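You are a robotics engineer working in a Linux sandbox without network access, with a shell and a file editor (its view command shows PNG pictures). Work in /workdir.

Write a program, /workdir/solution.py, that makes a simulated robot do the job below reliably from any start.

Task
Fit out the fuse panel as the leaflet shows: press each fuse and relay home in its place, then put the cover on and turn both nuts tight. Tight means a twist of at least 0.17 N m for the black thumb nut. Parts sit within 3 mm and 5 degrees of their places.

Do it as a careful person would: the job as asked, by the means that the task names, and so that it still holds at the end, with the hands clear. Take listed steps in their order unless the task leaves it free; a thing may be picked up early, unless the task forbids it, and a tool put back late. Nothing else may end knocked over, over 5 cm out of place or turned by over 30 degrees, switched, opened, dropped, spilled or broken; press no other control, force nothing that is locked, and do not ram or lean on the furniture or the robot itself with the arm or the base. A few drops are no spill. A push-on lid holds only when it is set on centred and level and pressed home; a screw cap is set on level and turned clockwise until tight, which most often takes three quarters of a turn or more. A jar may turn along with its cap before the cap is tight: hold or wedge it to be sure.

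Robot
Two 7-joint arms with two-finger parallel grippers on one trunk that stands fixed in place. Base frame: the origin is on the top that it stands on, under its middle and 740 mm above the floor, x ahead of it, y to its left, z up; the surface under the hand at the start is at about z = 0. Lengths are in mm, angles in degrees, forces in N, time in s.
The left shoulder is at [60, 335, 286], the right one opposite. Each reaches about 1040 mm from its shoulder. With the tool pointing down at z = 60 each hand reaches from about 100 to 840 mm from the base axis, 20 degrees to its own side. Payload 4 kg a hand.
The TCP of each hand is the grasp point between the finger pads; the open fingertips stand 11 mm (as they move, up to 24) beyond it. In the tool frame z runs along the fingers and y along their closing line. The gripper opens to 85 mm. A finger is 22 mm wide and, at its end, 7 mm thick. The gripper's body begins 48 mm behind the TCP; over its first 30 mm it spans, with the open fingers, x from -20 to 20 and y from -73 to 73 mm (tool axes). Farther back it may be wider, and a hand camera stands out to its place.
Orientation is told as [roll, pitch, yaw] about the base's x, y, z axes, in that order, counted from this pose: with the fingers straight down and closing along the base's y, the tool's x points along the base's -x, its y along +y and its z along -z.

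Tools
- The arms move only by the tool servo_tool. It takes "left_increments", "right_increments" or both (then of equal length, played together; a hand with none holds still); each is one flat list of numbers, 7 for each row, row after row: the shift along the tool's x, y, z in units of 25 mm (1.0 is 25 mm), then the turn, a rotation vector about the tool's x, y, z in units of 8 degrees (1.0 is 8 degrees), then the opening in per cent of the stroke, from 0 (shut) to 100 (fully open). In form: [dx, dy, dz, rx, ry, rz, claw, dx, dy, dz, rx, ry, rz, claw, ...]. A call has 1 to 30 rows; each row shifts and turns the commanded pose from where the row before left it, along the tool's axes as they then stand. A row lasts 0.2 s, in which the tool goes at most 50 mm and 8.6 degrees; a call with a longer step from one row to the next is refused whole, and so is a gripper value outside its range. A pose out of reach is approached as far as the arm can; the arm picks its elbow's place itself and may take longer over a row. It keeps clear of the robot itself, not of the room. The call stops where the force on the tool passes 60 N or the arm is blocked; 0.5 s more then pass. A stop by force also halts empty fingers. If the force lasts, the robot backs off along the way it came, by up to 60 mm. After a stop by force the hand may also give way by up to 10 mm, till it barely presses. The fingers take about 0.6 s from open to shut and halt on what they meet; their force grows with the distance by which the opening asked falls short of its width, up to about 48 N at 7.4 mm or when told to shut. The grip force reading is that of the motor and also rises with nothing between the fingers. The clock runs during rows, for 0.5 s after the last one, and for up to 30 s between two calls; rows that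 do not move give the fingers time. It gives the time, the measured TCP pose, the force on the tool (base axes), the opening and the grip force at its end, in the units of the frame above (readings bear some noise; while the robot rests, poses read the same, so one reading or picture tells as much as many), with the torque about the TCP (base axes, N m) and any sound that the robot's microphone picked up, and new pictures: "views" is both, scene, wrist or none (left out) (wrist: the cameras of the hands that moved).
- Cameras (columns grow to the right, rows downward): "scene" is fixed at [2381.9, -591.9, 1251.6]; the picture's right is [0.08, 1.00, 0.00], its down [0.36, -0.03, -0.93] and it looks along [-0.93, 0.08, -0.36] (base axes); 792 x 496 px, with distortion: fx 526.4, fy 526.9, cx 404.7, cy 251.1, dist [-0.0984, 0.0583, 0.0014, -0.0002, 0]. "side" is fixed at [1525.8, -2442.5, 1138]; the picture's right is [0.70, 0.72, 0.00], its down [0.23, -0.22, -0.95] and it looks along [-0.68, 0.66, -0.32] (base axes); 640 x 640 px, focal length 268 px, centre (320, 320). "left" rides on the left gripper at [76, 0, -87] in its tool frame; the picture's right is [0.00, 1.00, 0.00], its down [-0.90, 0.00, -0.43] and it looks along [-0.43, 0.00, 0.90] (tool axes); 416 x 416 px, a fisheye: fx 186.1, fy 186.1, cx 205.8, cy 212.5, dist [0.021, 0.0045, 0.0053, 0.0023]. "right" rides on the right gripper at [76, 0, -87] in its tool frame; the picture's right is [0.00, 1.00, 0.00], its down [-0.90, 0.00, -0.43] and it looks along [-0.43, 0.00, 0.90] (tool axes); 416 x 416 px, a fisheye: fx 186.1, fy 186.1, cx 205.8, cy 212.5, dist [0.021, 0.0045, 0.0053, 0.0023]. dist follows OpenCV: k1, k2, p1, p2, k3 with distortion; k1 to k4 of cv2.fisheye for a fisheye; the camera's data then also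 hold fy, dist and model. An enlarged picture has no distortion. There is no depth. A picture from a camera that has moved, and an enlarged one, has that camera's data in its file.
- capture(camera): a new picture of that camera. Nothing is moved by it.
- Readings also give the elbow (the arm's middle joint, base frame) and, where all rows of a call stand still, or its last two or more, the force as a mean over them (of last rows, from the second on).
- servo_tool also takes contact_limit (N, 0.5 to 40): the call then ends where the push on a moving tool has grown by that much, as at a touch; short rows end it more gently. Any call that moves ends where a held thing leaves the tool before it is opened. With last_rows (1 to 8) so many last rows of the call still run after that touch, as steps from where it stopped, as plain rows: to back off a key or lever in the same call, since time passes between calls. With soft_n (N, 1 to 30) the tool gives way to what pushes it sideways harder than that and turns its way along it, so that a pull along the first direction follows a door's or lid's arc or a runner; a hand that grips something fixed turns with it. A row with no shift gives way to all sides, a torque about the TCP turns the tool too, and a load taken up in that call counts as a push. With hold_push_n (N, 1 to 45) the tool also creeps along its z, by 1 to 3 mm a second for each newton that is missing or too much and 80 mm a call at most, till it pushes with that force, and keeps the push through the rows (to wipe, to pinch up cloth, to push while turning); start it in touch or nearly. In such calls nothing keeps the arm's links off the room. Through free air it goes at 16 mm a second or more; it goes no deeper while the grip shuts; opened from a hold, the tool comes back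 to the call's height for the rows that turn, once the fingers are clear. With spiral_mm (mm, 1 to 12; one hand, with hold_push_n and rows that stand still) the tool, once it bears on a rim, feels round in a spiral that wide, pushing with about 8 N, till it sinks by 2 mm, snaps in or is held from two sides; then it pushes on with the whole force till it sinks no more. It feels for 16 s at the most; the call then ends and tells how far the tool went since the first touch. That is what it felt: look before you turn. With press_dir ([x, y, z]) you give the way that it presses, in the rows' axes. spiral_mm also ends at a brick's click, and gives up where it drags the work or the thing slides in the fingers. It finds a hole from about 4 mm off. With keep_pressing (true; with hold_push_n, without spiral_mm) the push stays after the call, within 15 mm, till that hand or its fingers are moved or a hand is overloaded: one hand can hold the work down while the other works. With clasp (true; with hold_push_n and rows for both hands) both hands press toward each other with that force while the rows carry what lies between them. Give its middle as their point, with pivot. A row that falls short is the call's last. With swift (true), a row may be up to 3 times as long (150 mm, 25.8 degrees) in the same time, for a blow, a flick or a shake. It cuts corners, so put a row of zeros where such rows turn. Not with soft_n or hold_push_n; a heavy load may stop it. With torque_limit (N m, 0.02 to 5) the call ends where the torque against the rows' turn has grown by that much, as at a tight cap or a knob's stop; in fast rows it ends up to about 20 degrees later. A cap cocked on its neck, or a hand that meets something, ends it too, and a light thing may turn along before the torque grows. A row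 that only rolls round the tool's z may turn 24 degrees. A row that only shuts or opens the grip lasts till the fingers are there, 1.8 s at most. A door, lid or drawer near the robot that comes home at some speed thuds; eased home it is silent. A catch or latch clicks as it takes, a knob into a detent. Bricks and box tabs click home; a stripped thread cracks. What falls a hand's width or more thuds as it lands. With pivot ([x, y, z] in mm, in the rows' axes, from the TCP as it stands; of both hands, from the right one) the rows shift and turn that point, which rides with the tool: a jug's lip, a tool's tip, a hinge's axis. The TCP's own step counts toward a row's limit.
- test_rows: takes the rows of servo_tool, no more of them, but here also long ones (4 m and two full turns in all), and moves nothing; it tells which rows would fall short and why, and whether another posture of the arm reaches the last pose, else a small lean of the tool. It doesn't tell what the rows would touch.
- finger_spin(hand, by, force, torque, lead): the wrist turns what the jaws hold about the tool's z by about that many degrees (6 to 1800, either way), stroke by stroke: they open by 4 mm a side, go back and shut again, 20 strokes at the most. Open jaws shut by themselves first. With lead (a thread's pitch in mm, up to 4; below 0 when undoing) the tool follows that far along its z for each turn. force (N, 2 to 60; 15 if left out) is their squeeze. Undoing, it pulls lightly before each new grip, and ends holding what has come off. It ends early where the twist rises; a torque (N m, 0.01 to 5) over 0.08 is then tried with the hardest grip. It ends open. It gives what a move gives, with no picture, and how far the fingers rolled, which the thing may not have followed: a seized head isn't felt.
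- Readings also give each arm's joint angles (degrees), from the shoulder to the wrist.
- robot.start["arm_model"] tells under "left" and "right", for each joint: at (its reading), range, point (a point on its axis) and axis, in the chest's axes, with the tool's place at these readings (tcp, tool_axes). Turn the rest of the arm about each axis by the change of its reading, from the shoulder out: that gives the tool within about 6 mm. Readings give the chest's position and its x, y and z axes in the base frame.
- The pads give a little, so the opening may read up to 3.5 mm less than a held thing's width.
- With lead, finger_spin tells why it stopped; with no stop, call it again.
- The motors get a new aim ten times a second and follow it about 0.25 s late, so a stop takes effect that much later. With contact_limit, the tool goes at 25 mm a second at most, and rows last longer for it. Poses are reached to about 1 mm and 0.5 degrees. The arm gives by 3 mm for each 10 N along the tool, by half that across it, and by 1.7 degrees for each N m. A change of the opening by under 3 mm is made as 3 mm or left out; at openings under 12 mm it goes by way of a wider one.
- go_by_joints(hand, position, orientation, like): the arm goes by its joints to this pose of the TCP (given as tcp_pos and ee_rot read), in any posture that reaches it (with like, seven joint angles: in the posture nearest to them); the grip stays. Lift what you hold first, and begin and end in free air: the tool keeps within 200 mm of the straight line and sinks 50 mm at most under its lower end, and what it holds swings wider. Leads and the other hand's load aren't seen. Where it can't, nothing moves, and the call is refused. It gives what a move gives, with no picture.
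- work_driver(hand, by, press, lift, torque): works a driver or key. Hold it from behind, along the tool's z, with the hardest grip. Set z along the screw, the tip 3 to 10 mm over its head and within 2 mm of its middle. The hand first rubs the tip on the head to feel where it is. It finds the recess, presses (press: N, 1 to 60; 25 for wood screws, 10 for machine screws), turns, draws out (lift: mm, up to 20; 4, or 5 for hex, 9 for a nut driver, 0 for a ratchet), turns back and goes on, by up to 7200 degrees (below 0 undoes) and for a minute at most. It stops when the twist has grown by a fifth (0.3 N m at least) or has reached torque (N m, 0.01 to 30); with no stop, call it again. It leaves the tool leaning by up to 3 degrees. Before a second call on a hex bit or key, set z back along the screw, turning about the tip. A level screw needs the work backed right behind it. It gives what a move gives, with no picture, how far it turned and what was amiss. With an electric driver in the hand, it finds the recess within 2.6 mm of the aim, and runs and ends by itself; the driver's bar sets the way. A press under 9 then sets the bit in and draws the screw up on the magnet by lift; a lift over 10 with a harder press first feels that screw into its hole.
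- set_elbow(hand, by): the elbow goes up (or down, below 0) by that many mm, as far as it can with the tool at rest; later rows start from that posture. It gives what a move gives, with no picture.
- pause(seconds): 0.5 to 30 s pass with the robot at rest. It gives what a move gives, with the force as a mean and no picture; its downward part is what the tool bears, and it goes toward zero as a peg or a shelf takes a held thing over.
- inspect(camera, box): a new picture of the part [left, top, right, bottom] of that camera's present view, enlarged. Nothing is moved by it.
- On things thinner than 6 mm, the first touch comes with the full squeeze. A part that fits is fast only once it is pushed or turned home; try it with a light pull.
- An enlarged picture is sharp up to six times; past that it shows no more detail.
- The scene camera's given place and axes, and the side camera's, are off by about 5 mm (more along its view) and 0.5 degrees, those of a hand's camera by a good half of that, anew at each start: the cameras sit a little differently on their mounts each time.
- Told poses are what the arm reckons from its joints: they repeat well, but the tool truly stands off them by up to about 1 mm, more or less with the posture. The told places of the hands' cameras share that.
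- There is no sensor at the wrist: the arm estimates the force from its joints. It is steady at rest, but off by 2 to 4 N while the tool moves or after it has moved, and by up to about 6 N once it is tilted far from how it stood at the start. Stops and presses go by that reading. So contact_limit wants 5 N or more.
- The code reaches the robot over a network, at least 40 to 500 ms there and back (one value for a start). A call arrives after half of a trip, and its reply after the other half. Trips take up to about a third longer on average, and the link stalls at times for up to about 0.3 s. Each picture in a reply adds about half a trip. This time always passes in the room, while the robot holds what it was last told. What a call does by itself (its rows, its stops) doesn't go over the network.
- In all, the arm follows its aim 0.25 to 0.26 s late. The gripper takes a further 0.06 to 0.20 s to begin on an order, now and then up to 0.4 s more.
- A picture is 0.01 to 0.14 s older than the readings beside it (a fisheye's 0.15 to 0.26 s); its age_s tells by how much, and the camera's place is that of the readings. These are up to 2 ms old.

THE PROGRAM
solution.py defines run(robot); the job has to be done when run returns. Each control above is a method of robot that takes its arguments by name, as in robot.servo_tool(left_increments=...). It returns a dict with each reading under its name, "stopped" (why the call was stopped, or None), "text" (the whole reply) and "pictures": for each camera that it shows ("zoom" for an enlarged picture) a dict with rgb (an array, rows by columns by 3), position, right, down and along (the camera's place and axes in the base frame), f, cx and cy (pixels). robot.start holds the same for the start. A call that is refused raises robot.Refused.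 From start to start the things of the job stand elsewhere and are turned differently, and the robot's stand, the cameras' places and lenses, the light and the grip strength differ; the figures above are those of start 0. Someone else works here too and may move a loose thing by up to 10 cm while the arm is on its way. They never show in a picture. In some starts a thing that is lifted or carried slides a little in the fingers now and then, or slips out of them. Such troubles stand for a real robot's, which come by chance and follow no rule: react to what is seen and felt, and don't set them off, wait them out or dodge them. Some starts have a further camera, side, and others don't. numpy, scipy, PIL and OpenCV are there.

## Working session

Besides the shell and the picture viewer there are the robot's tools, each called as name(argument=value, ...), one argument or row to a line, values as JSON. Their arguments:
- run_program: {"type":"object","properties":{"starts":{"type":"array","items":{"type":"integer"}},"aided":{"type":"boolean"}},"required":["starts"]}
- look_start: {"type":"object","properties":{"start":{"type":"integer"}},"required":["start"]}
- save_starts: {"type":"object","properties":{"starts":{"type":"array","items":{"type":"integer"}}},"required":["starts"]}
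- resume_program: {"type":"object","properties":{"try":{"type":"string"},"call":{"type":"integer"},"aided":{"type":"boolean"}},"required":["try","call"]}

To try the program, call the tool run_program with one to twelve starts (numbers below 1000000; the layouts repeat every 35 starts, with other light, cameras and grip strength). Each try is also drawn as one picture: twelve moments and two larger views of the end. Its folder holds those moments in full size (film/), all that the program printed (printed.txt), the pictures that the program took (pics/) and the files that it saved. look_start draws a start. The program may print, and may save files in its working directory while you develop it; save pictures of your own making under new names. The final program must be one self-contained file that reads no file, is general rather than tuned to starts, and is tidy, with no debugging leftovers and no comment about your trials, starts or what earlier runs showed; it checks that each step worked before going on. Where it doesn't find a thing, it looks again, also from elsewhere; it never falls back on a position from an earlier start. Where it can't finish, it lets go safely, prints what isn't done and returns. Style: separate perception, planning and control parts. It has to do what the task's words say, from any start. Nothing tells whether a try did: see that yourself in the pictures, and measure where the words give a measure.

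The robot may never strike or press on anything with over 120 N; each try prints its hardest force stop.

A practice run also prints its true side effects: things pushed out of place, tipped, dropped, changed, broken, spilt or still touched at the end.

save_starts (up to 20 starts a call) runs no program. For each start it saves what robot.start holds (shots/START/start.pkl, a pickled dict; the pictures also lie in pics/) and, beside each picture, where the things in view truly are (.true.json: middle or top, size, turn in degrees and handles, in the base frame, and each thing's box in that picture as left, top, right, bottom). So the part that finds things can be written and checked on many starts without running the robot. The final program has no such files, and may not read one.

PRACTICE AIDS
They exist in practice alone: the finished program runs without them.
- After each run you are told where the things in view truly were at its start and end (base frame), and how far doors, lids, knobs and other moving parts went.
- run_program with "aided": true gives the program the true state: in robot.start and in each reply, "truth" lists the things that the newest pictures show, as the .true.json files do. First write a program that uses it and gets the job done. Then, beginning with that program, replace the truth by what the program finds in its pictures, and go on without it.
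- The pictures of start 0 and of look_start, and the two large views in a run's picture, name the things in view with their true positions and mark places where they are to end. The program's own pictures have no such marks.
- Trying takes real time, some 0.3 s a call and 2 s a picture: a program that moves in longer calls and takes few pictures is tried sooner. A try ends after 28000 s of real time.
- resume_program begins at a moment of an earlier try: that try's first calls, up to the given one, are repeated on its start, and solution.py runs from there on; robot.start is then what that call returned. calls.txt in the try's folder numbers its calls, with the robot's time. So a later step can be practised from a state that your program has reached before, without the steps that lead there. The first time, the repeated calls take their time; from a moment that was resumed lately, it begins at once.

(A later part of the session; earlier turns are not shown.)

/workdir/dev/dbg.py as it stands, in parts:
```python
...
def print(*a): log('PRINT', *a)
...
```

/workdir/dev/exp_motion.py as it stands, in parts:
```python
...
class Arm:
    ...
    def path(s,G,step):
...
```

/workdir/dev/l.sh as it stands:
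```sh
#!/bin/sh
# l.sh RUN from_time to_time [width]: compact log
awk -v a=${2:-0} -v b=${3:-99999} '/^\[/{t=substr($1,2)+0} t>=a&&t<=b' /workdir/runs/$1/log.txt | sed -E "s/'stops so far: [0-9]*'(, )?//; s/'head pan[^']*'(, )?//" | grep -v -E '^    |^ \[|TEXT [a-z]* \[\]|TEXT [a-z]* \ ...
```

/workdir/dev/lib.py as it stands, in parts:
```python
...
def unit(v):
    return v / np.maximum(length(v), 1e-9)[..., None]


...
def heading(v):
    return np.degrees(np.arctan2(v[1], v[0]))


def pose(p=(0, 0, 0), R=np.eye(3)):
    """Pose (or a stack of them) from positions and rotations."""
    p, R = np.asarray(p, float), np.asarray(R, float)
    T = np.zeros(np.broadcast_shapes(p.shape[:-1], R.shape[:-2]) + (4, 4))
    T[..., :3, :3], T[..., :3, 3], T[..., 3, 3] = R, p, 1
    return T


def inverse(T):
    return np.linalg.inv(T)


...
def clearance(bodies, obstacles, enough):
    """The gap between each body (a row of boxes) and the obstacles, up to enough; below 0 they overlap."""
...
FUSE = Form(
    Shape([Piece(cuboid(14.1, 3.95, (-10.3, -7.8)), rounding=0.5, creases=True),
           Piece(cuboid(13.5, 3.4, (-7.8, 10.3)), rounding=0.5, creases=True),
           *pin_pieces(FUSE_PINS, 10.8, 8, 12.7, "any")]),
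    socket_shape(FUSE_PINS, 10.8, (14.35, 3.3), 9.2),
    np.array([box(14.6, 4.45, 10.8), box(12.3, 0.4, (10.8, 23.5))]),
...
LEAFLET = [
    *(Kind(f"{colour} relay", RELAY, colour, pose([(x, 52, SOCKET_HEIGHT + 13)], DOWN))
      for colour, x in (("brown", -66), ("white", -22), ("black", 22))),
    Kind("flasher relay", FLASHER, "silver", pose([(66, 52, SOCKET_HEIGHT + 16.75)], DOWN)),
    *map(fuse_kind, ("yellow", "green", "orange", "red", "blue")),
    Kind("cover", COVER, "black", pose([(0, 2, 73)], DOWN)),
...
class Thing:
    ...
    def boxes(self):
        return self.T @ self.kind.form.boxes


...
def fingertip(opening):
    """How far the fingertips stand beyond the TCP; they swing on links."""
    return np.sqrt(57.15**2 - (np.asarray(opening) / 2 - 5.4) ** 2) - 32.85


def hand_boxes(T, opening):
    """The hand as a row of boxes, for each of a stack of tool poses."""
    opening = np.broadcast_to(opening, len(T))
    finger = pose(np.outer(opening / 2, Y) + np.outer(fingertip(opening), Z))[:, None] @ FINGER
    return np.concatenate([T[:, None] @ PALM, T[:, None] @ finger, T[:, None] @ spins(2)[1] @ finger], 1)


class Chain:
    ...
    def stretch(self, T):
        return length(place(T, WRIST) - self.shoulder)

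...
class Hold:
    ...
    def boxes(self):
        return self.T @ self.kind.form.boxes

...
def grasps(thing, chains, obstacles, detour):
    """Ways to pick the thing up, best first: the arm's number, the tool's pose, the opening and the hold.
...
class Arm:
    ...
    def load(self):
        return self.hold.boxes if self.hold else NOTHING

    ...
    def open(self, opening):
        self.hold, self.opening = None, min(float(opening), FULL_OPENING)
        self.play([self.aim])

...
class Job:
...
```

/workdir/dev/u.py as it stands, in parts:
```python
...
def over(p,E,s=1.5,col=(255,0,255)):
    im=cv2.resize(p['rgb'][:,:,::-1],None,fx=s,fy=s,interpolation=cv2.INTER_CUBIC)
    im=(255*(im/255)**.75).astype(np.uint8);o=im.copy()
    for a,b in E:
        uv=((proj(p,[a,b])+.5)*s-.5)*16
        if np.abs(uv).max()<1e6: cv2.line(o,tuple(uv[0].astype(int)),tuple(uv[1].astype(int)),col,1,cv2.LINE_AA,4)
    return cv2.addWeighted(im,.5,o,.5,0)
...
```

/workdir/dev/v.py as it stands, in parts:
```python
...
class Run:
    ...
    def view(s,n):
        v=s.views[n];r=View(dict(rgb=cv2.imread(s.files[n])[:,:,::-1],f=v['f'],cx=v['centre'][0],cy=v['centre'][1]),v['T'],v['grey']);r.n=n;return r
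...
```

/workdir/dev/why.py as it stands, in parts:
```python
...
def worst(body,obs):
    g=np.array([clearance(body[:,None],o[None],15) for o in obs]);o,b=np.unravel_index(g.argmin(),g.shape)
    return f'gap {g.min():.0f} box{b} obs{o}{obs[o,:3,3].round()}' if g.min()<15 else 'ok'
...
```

View /workdir/tmp/a.png

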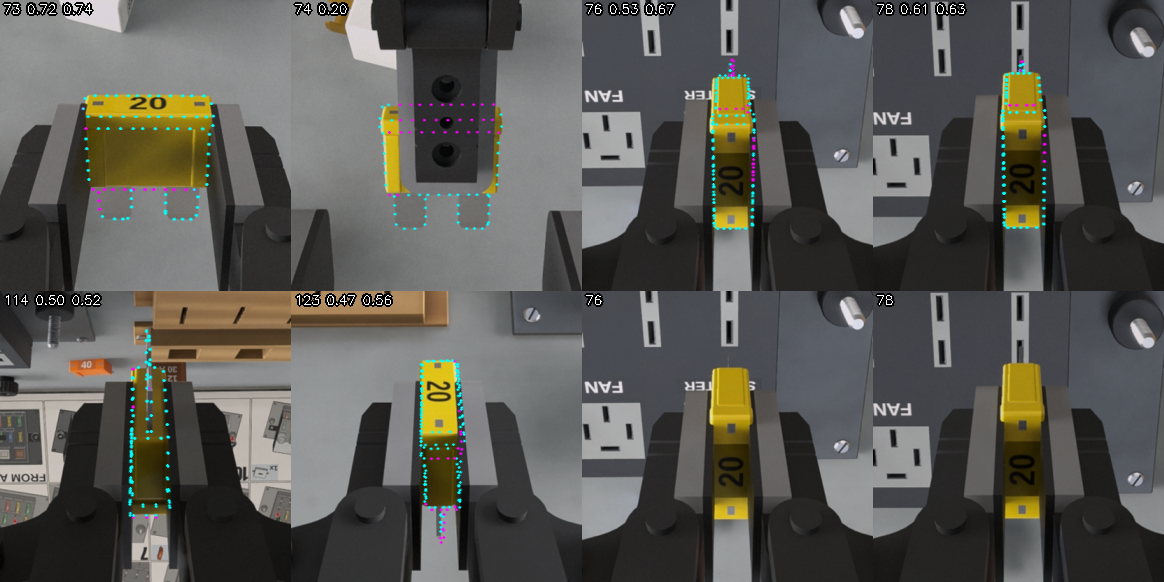

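```bash
cd /workdir && dev/l.sh 021_start14 585 601 260; echo; dev/l.sh 021_start2 1425 1440 260; echo; dev/l.sh 021_start14 505 541 160; echo; dev/l.sh 021_start14 910 926 160; grep -h 'cal ' runs/021*/log.txt
```

```text
[590s c345] refine v 103 [-0.11 -0.1 0.88 -0.1 4.29 0.16] 0.73
[590s c345] refine v 103 [-0.14 -0.1 1. -0.11 4.98 0.19] 0.75
[600s c347] PRINT Setback: the right arm fell short by 4 mm and 0 degrees.
[600s c347] RECOVER

[1425s c708] feel [0 0 -22.7] 10 -> True R [650.7 -85.8 65.6] F [-0.4 0.7 3.1] w 8.8
[1431s c709] TEXT right ['the right tool went since the first touch: [-0.8, 2.8, -6.5]', 'stopped in row 3 (right hand): it sank and bears again, or is held from two sides; the commanded pose is now the measured one']
[1431s c709] feel_round 4 12 -> None R [650.1 -83.1 59. ] F [-0.8 -0.6 2.7] w 8.8
[1435s c710] feel [0 0 -45.] 40 2.5 -> True R [650.2 -83.2 57.7] F [-1.4 0.5 1.1] w 8.8
[1437s c711] feel [0 0 -45.] 40 5 -> True R [650.3 -83.3 57.5] F [-1. -1.6 2.1] w 8.8
[1439s c712] TEXT right ['stopped in row 2 (right hand): the arm was blocked; the commanded pose is now the measured one']
[1439s c712] PRINT Setback: the right arm fell short by 59 mm and 1 degrees.
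[1439s c712] RECOVER

[510s c301] refine v 96 [0.04 -0.01 0 0 0 0.01] 0.54
[511s c302] settle [537. 108.2 56.2]
[512s c303] feel [0.4 -0.2 -22.5] 8 -> False L [537.3 108.1 33.3] F [1.1 2.7 0.1] w 43.9
[514s c304] shut hold[-0.1 0 18.2]z[-1. 0 -0.02]w30.0 -> None L [537.4 108.1 33.6] F [1.2 2.7 0.5] w 30.0
[515s c305] HAND_OVER L [645.8 13. 40.7]
[525s c310] refine v 97 [-1.01 -0.07 -0.11 -0.4 2.68 0.29] 0.64
[525s c310] refine v 97 [-1.1 -0.07 0.05 -0.28 2.89 0.27] 0.63
[534s c313] feel [0.2 17.6 -19.1] 9 -> False R [419.7 -183.3 104.3] F [0.7 0.5 1.5] w 46.5
[536s c314] shut hold[0.1 0 21. ]z[0 0 1.]w30 -> None R [419.8 -183. 104.5] F [1. 0.3 1.3] w 30.4
[539s c318] refine v 98 [0.02 -0.33 -0.71 -0.19 0.42 -0.89] 0.52
[540s c319] PRINT Setback: no free way for the left arm.
[540s c319] RECOVER

[921s c537] refine v 140 [-0.06 -0.08 0 0 0 0.02] 0.66
[922s c538] settle [246.6 125.3 33.9]
[923s c539] feel [-0.3 1.2 -5.6] 8 -> False L [246.7 126.1 28.5] F [1.3 3.3 -2.1] w 44.6
[925s c540] PRINT Setback: the left jaws shut to 0.0 mm on the green fuse.
[925s c540] RECOVER
[33s c21] cal [-0.51  2.81  6.81  0.07 -0.01 -0.01] [579.99 -40.02   0.  ] -0.04 0.20
[68s c40] cal [ 0.01  1.03 -2.79 -0.03 -0.17 -0.01] [580.04 -39.93   0.  ] -0.14 0.23
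[32s c21] cal [ 2.33 -0.61  2.33  0.02  0.26 -0.28] [580.18 -39.41   0.  ] 0.40 0.23
[66s c40] cal [ 0.33 -1.18  5.45 -0.21 -0.04  0.1 ] [579.92 -39.9    0.  ] -0.08 0.23
[39s c21] cal [-0.71 -3.76 -0.98 -0.07  0.09  0.32] [580.4  -40.54   0.  ] -0.25 0.22
[78s c40] cal [ 2.04  0.73 -3.85 -0.2   0.09 -0.51] [580.26 -40.34   0.  ] 0.10 0.22
[36s c21] cal [ 1.06 -2.28  1.39 -0.16 -0.26  0.16] [580.65 -40.91   0.  ] -0.20 0.23
[74s c40] cal [-2.19 -0.4  -0.37 -0.25  0.24  0.17] [580.   -40.13   0.  ] -0.06 0.22
```

```bash
cd /workdir
cat tmp/t11.py; cat > tmp/t12.py <<'E'
import sys,pickle,time,glob;sys.path.insert(0,'/workdir/dev')
from lib import *
PL=pickle.load(open('tmp/panels.pkl','rb'))
class Rb: start=pickle.load(open('/workdir/shots/0/start.pkl','rb'))
job=Job(Rb)
for f in sorted(glob.glob('tmp/none/*.pkl'),key=lambda f:int(f.split('/')[-1].split('_')[0])):
    s,k,T,obs=pickle.load(open(f,'rb'));th=Thing(LEAFLET[k],T)
    g=list(grasps(th,[a.chain for a in job.arms],obs,lambda n,h:0))
    Q=inverse(PL[s][0])@T
    print(f[9:-4],th.kind.colour,Q[:3,3].round().astype(int),'hd',round(heading(Q[:3,2])),'up',Q[2,:3].round(1),'pen',clearance(th.boxes[None],obs[1:],9).round(1),len(g))
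E
OMP_NUM_THREADS=1 python tmp/t12.py; python tmp/t11.py
```

```text
import sys;sys.path.insert(0,'/workdir/dev')
from v import *
import u
ims=[]
for f in sorted(glob.glob('tmp/none/*.pkl'),key=lambda f:int(os.path.basename(f).split('_')[0])):
    s,k,T,obs=pickle.load(open(f,'rb'));x,y=T[:2,3]
    im=np.full((220,220,3),255,np.uint8)
    for B,c in [(b,(255-min(200,int(30+6*(b[2,3]+bulk(b)[2]))),)*3) for b in sorted(obs[1:],key=lambda b:b[2,3])]+[(b,(0,0,255)) for b in T@LEAFLET[k].form.boxes]:
        P=place(B,cuboid(1,1,1))[:,:2];P=((P-[x,y])*[2,-2]+110).astype(np.int32);cv2.fillConvexPoly(im,cv2.convexHull(P),c)
    cv2.putText(im,os.path.basename(f)[:-4]+f' {x:.0f},{y:.0f}',(2,12),0,.45,(255,0,0));im[-1]=0;im[:,-1]=0;ims.append(im)
mont(ims,7)
1_3 blue [-431   54    4] hd 76 up [ 0.  1. -0.] pen [9.] 0
1_4 black [414  46  59] hd 0 up [ 0.  0. -1.] pen [9.] 3
3_3 blue [112 -21   9] hd -122 up [-0.  1. -0.] pen [-0.6] 0
3_1 orange [-143  -79    4] hd 86 up [ 0.1  1.  -0. ] pen [-3.] 0
4_2 green [-104   36    8] hd -93 up [-0.  1.  0.] pen [-0.7] 0
4_1 yellow [-263   35    4] hd 5 up [ 0.   1.  -0.1] pen [-0.1] 0
7_1 yellow [-199  111    4] hd -16 up [ 0.  1. -0.] pen [2.5] 0
8_1 orange [-51  95   4] hd 31 up [-0.  1. -0.] pen [-3.8] 4
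10_2 yellow [-28  91   5] hd -2 up [-0.1  1.  -0. ] pen [-3.6] 0
10_4 blue [-147   79    4] hd -81 up [ 0.  1. -0.] pen [-3.3] 0
11_2 black [104  11  14] hd 64 up [-0.  0. -1.] pen [-5.2] 0
15_1 green [ 4 98  4] hd -31 up [-0.  1. -0.] pen [-3.7] 4
15_2 green [ -7 -93   4] hd 180 up [-0.   1.   0.1] pen [-2.2] 0
17_1 yellow [-425  -13    4] hd -119 up [-0.  1.  0.] pen [9.] 0
18_5 orange [-45 -87   4] hd 180 up [-0.1  1.  -0. ] pen [-3.8] 0
18_6 orange [-4 91  4] hd 162 up [-0.  1. -0.] pen [-4.4] 0
18_2 silver [-276   32   15] hd 4 up [ 0.9 -0.5 -0.1] pen [-0.4] 20
18_4 green [-203   33    4] hd 179 up [ 0.  1. -0.] pen [2.7] 0
20_2 green [-342   27    4] hd 35 up [ 0.  1. -0.] pen [-4.] 4
21_2 blue [140  58   4] hd 135 up [0. 1. 0.] pen [-4.] 0
21_1 orange [43 94  5] hd -4 up [-0.  1.  0.] pen [-4.3] 0
23_1 yellow [-223   36    4] hd 170 up [ 0.  1. -0.] pen [-1.7] 0
23_2 yellow [-97 -12   8] hd -53 up [ 0.  1. -0.] pen [-9.] 0
24_2 yellow [-107   94    5] hd 42 up [-0.1  1.  -0. ] pen [-3.3] 0
25_2 green [-425   96    4] hd 148 up [ 0.  1. -0.] pen [9.] 0
25_1 yellow [-435    6    4] hd -79 up [-0.  1. -0.] pen [-2.] 0
31_1 yellow [-102  -29    9] hd -155 up [ 0.  1. -0.] pen [-1.9] 0
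31_2 yellow [-117   55    8] hd 154 up [-0.  1. -0.] pen [-5.7] 0
31_3 yellow [-116   28    8] hd 6 up [ 0.  1. -0.] pen [-0.5] 0
32_1 red [-143   -7    5] hd -58 up [0. 1. 0.] pen [-3.7] 0
34_1 blue [-109  -19    8] hd -58 up [ 0.  1. -0.] pen [-1.4] 0
```

View /workdir/tmp/a.png

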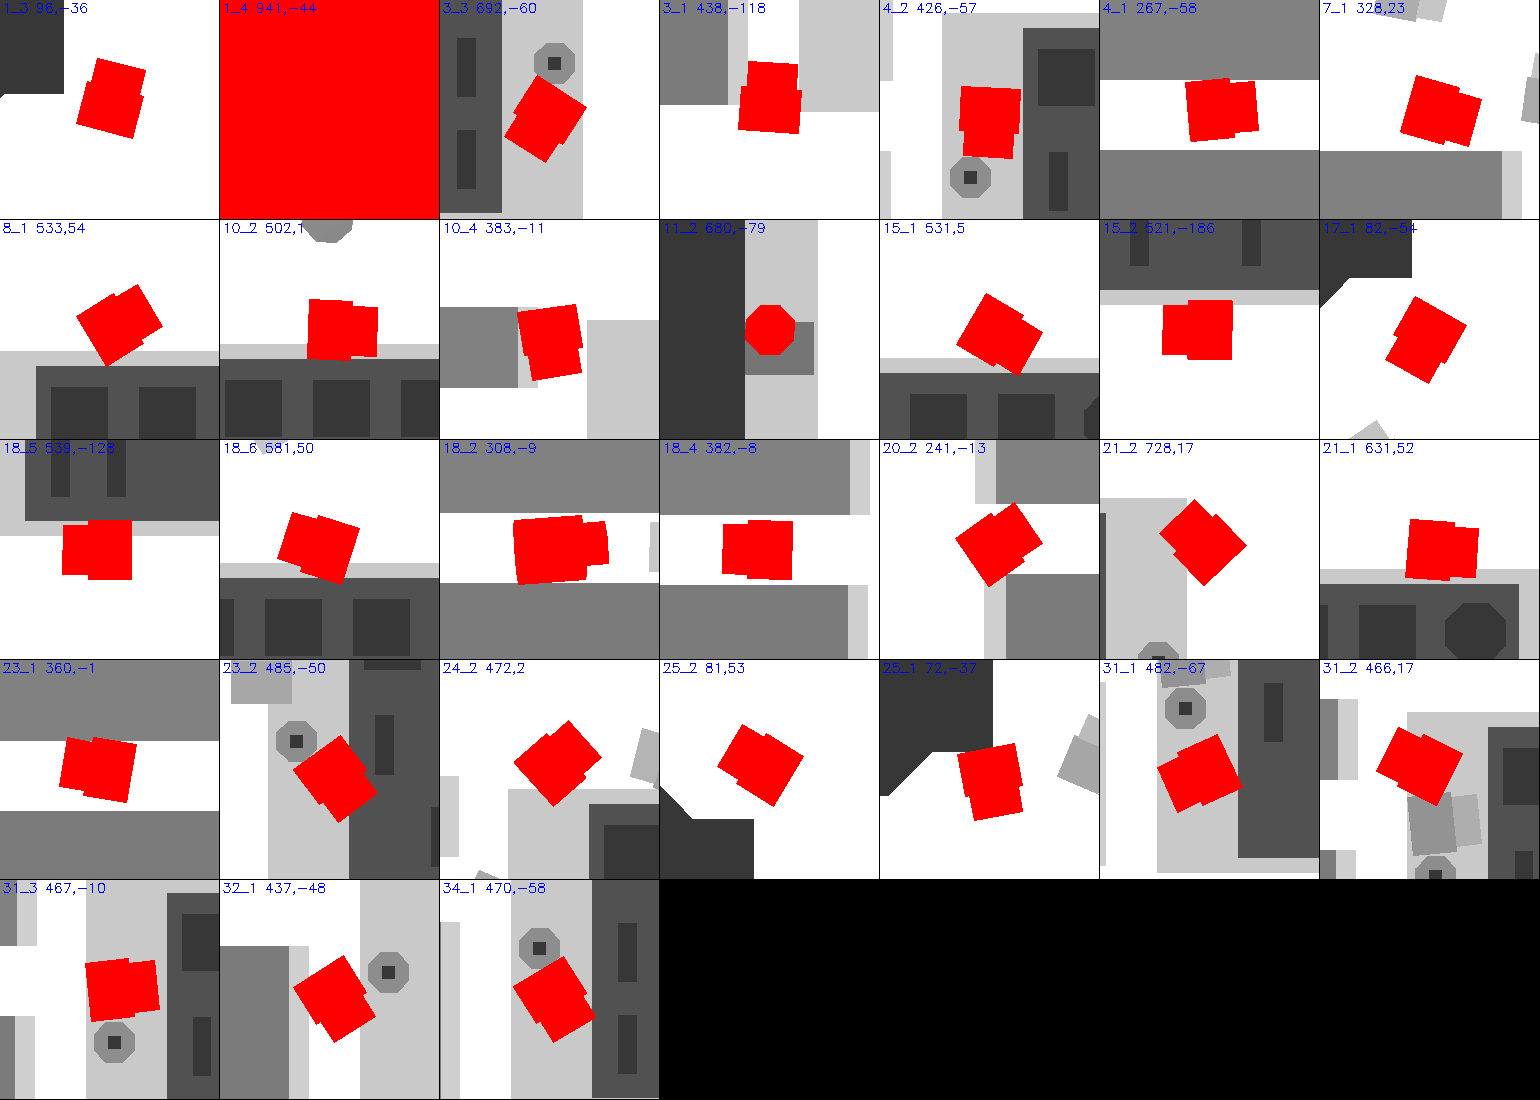

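```bash
cd /workdir && cat > tmp/t13.py <<'E'
import sys,pickle,time,glob;sys.path.insert(0,'/workdir/dev')
from why import *
s,k,T,obs=pickle.load(open('tmp/none/18_4.pkl','rb'));th=Thing(LEAFLET[k],T)
p=FUSE.pinches[-1];F=T@p.frame;print(T.round(2),p.contacts,p.width)
y=F[:3,1];z=unit(y[2]*y-Z);R=np.c_[np.cross(y,z),y,z]
for tip in (2,2.7,3.4):
    G=pose(F[:3,3],R)@pose((tip-fingertip(p.width))*Z)
    print(tip,clearance(hand_boxes(G[None],p.width),obs,5),worst(hand_boxes(G[None],p.width)[0],obs))
near = obs[clearance(obs[:, None], pose(T[:3, 3])[None], 350) < 350];print(len(near),len(obs))
job=Job(Rb);print([a.chain.stretch(G) for a in job.arms])
E
OMP_NUM_THREADS=1 python tmp/t13.py
```

```text
[[ -0.   -0.   -1.  381.5]
 [ -1.    0.    0.   -8.2]
 [  0.    1.   -0.    3.9]
 [  0.    0.    0.    1. ]] [[-7.  0.  0.]
 [ 7.  0.  0.]] 34.3
2 [1.] gap 1 box4 obs0[  0.   0. -50.]
2.7 [0.3] gap 0 box4 obs0[  0.   0. -50.]
3.4 [-0.4] gap -0 box4 obs0[  0.   0. -50.]
64 78
[np.float64(451.6607938137054), np.float64(462.40696823276124)]
```

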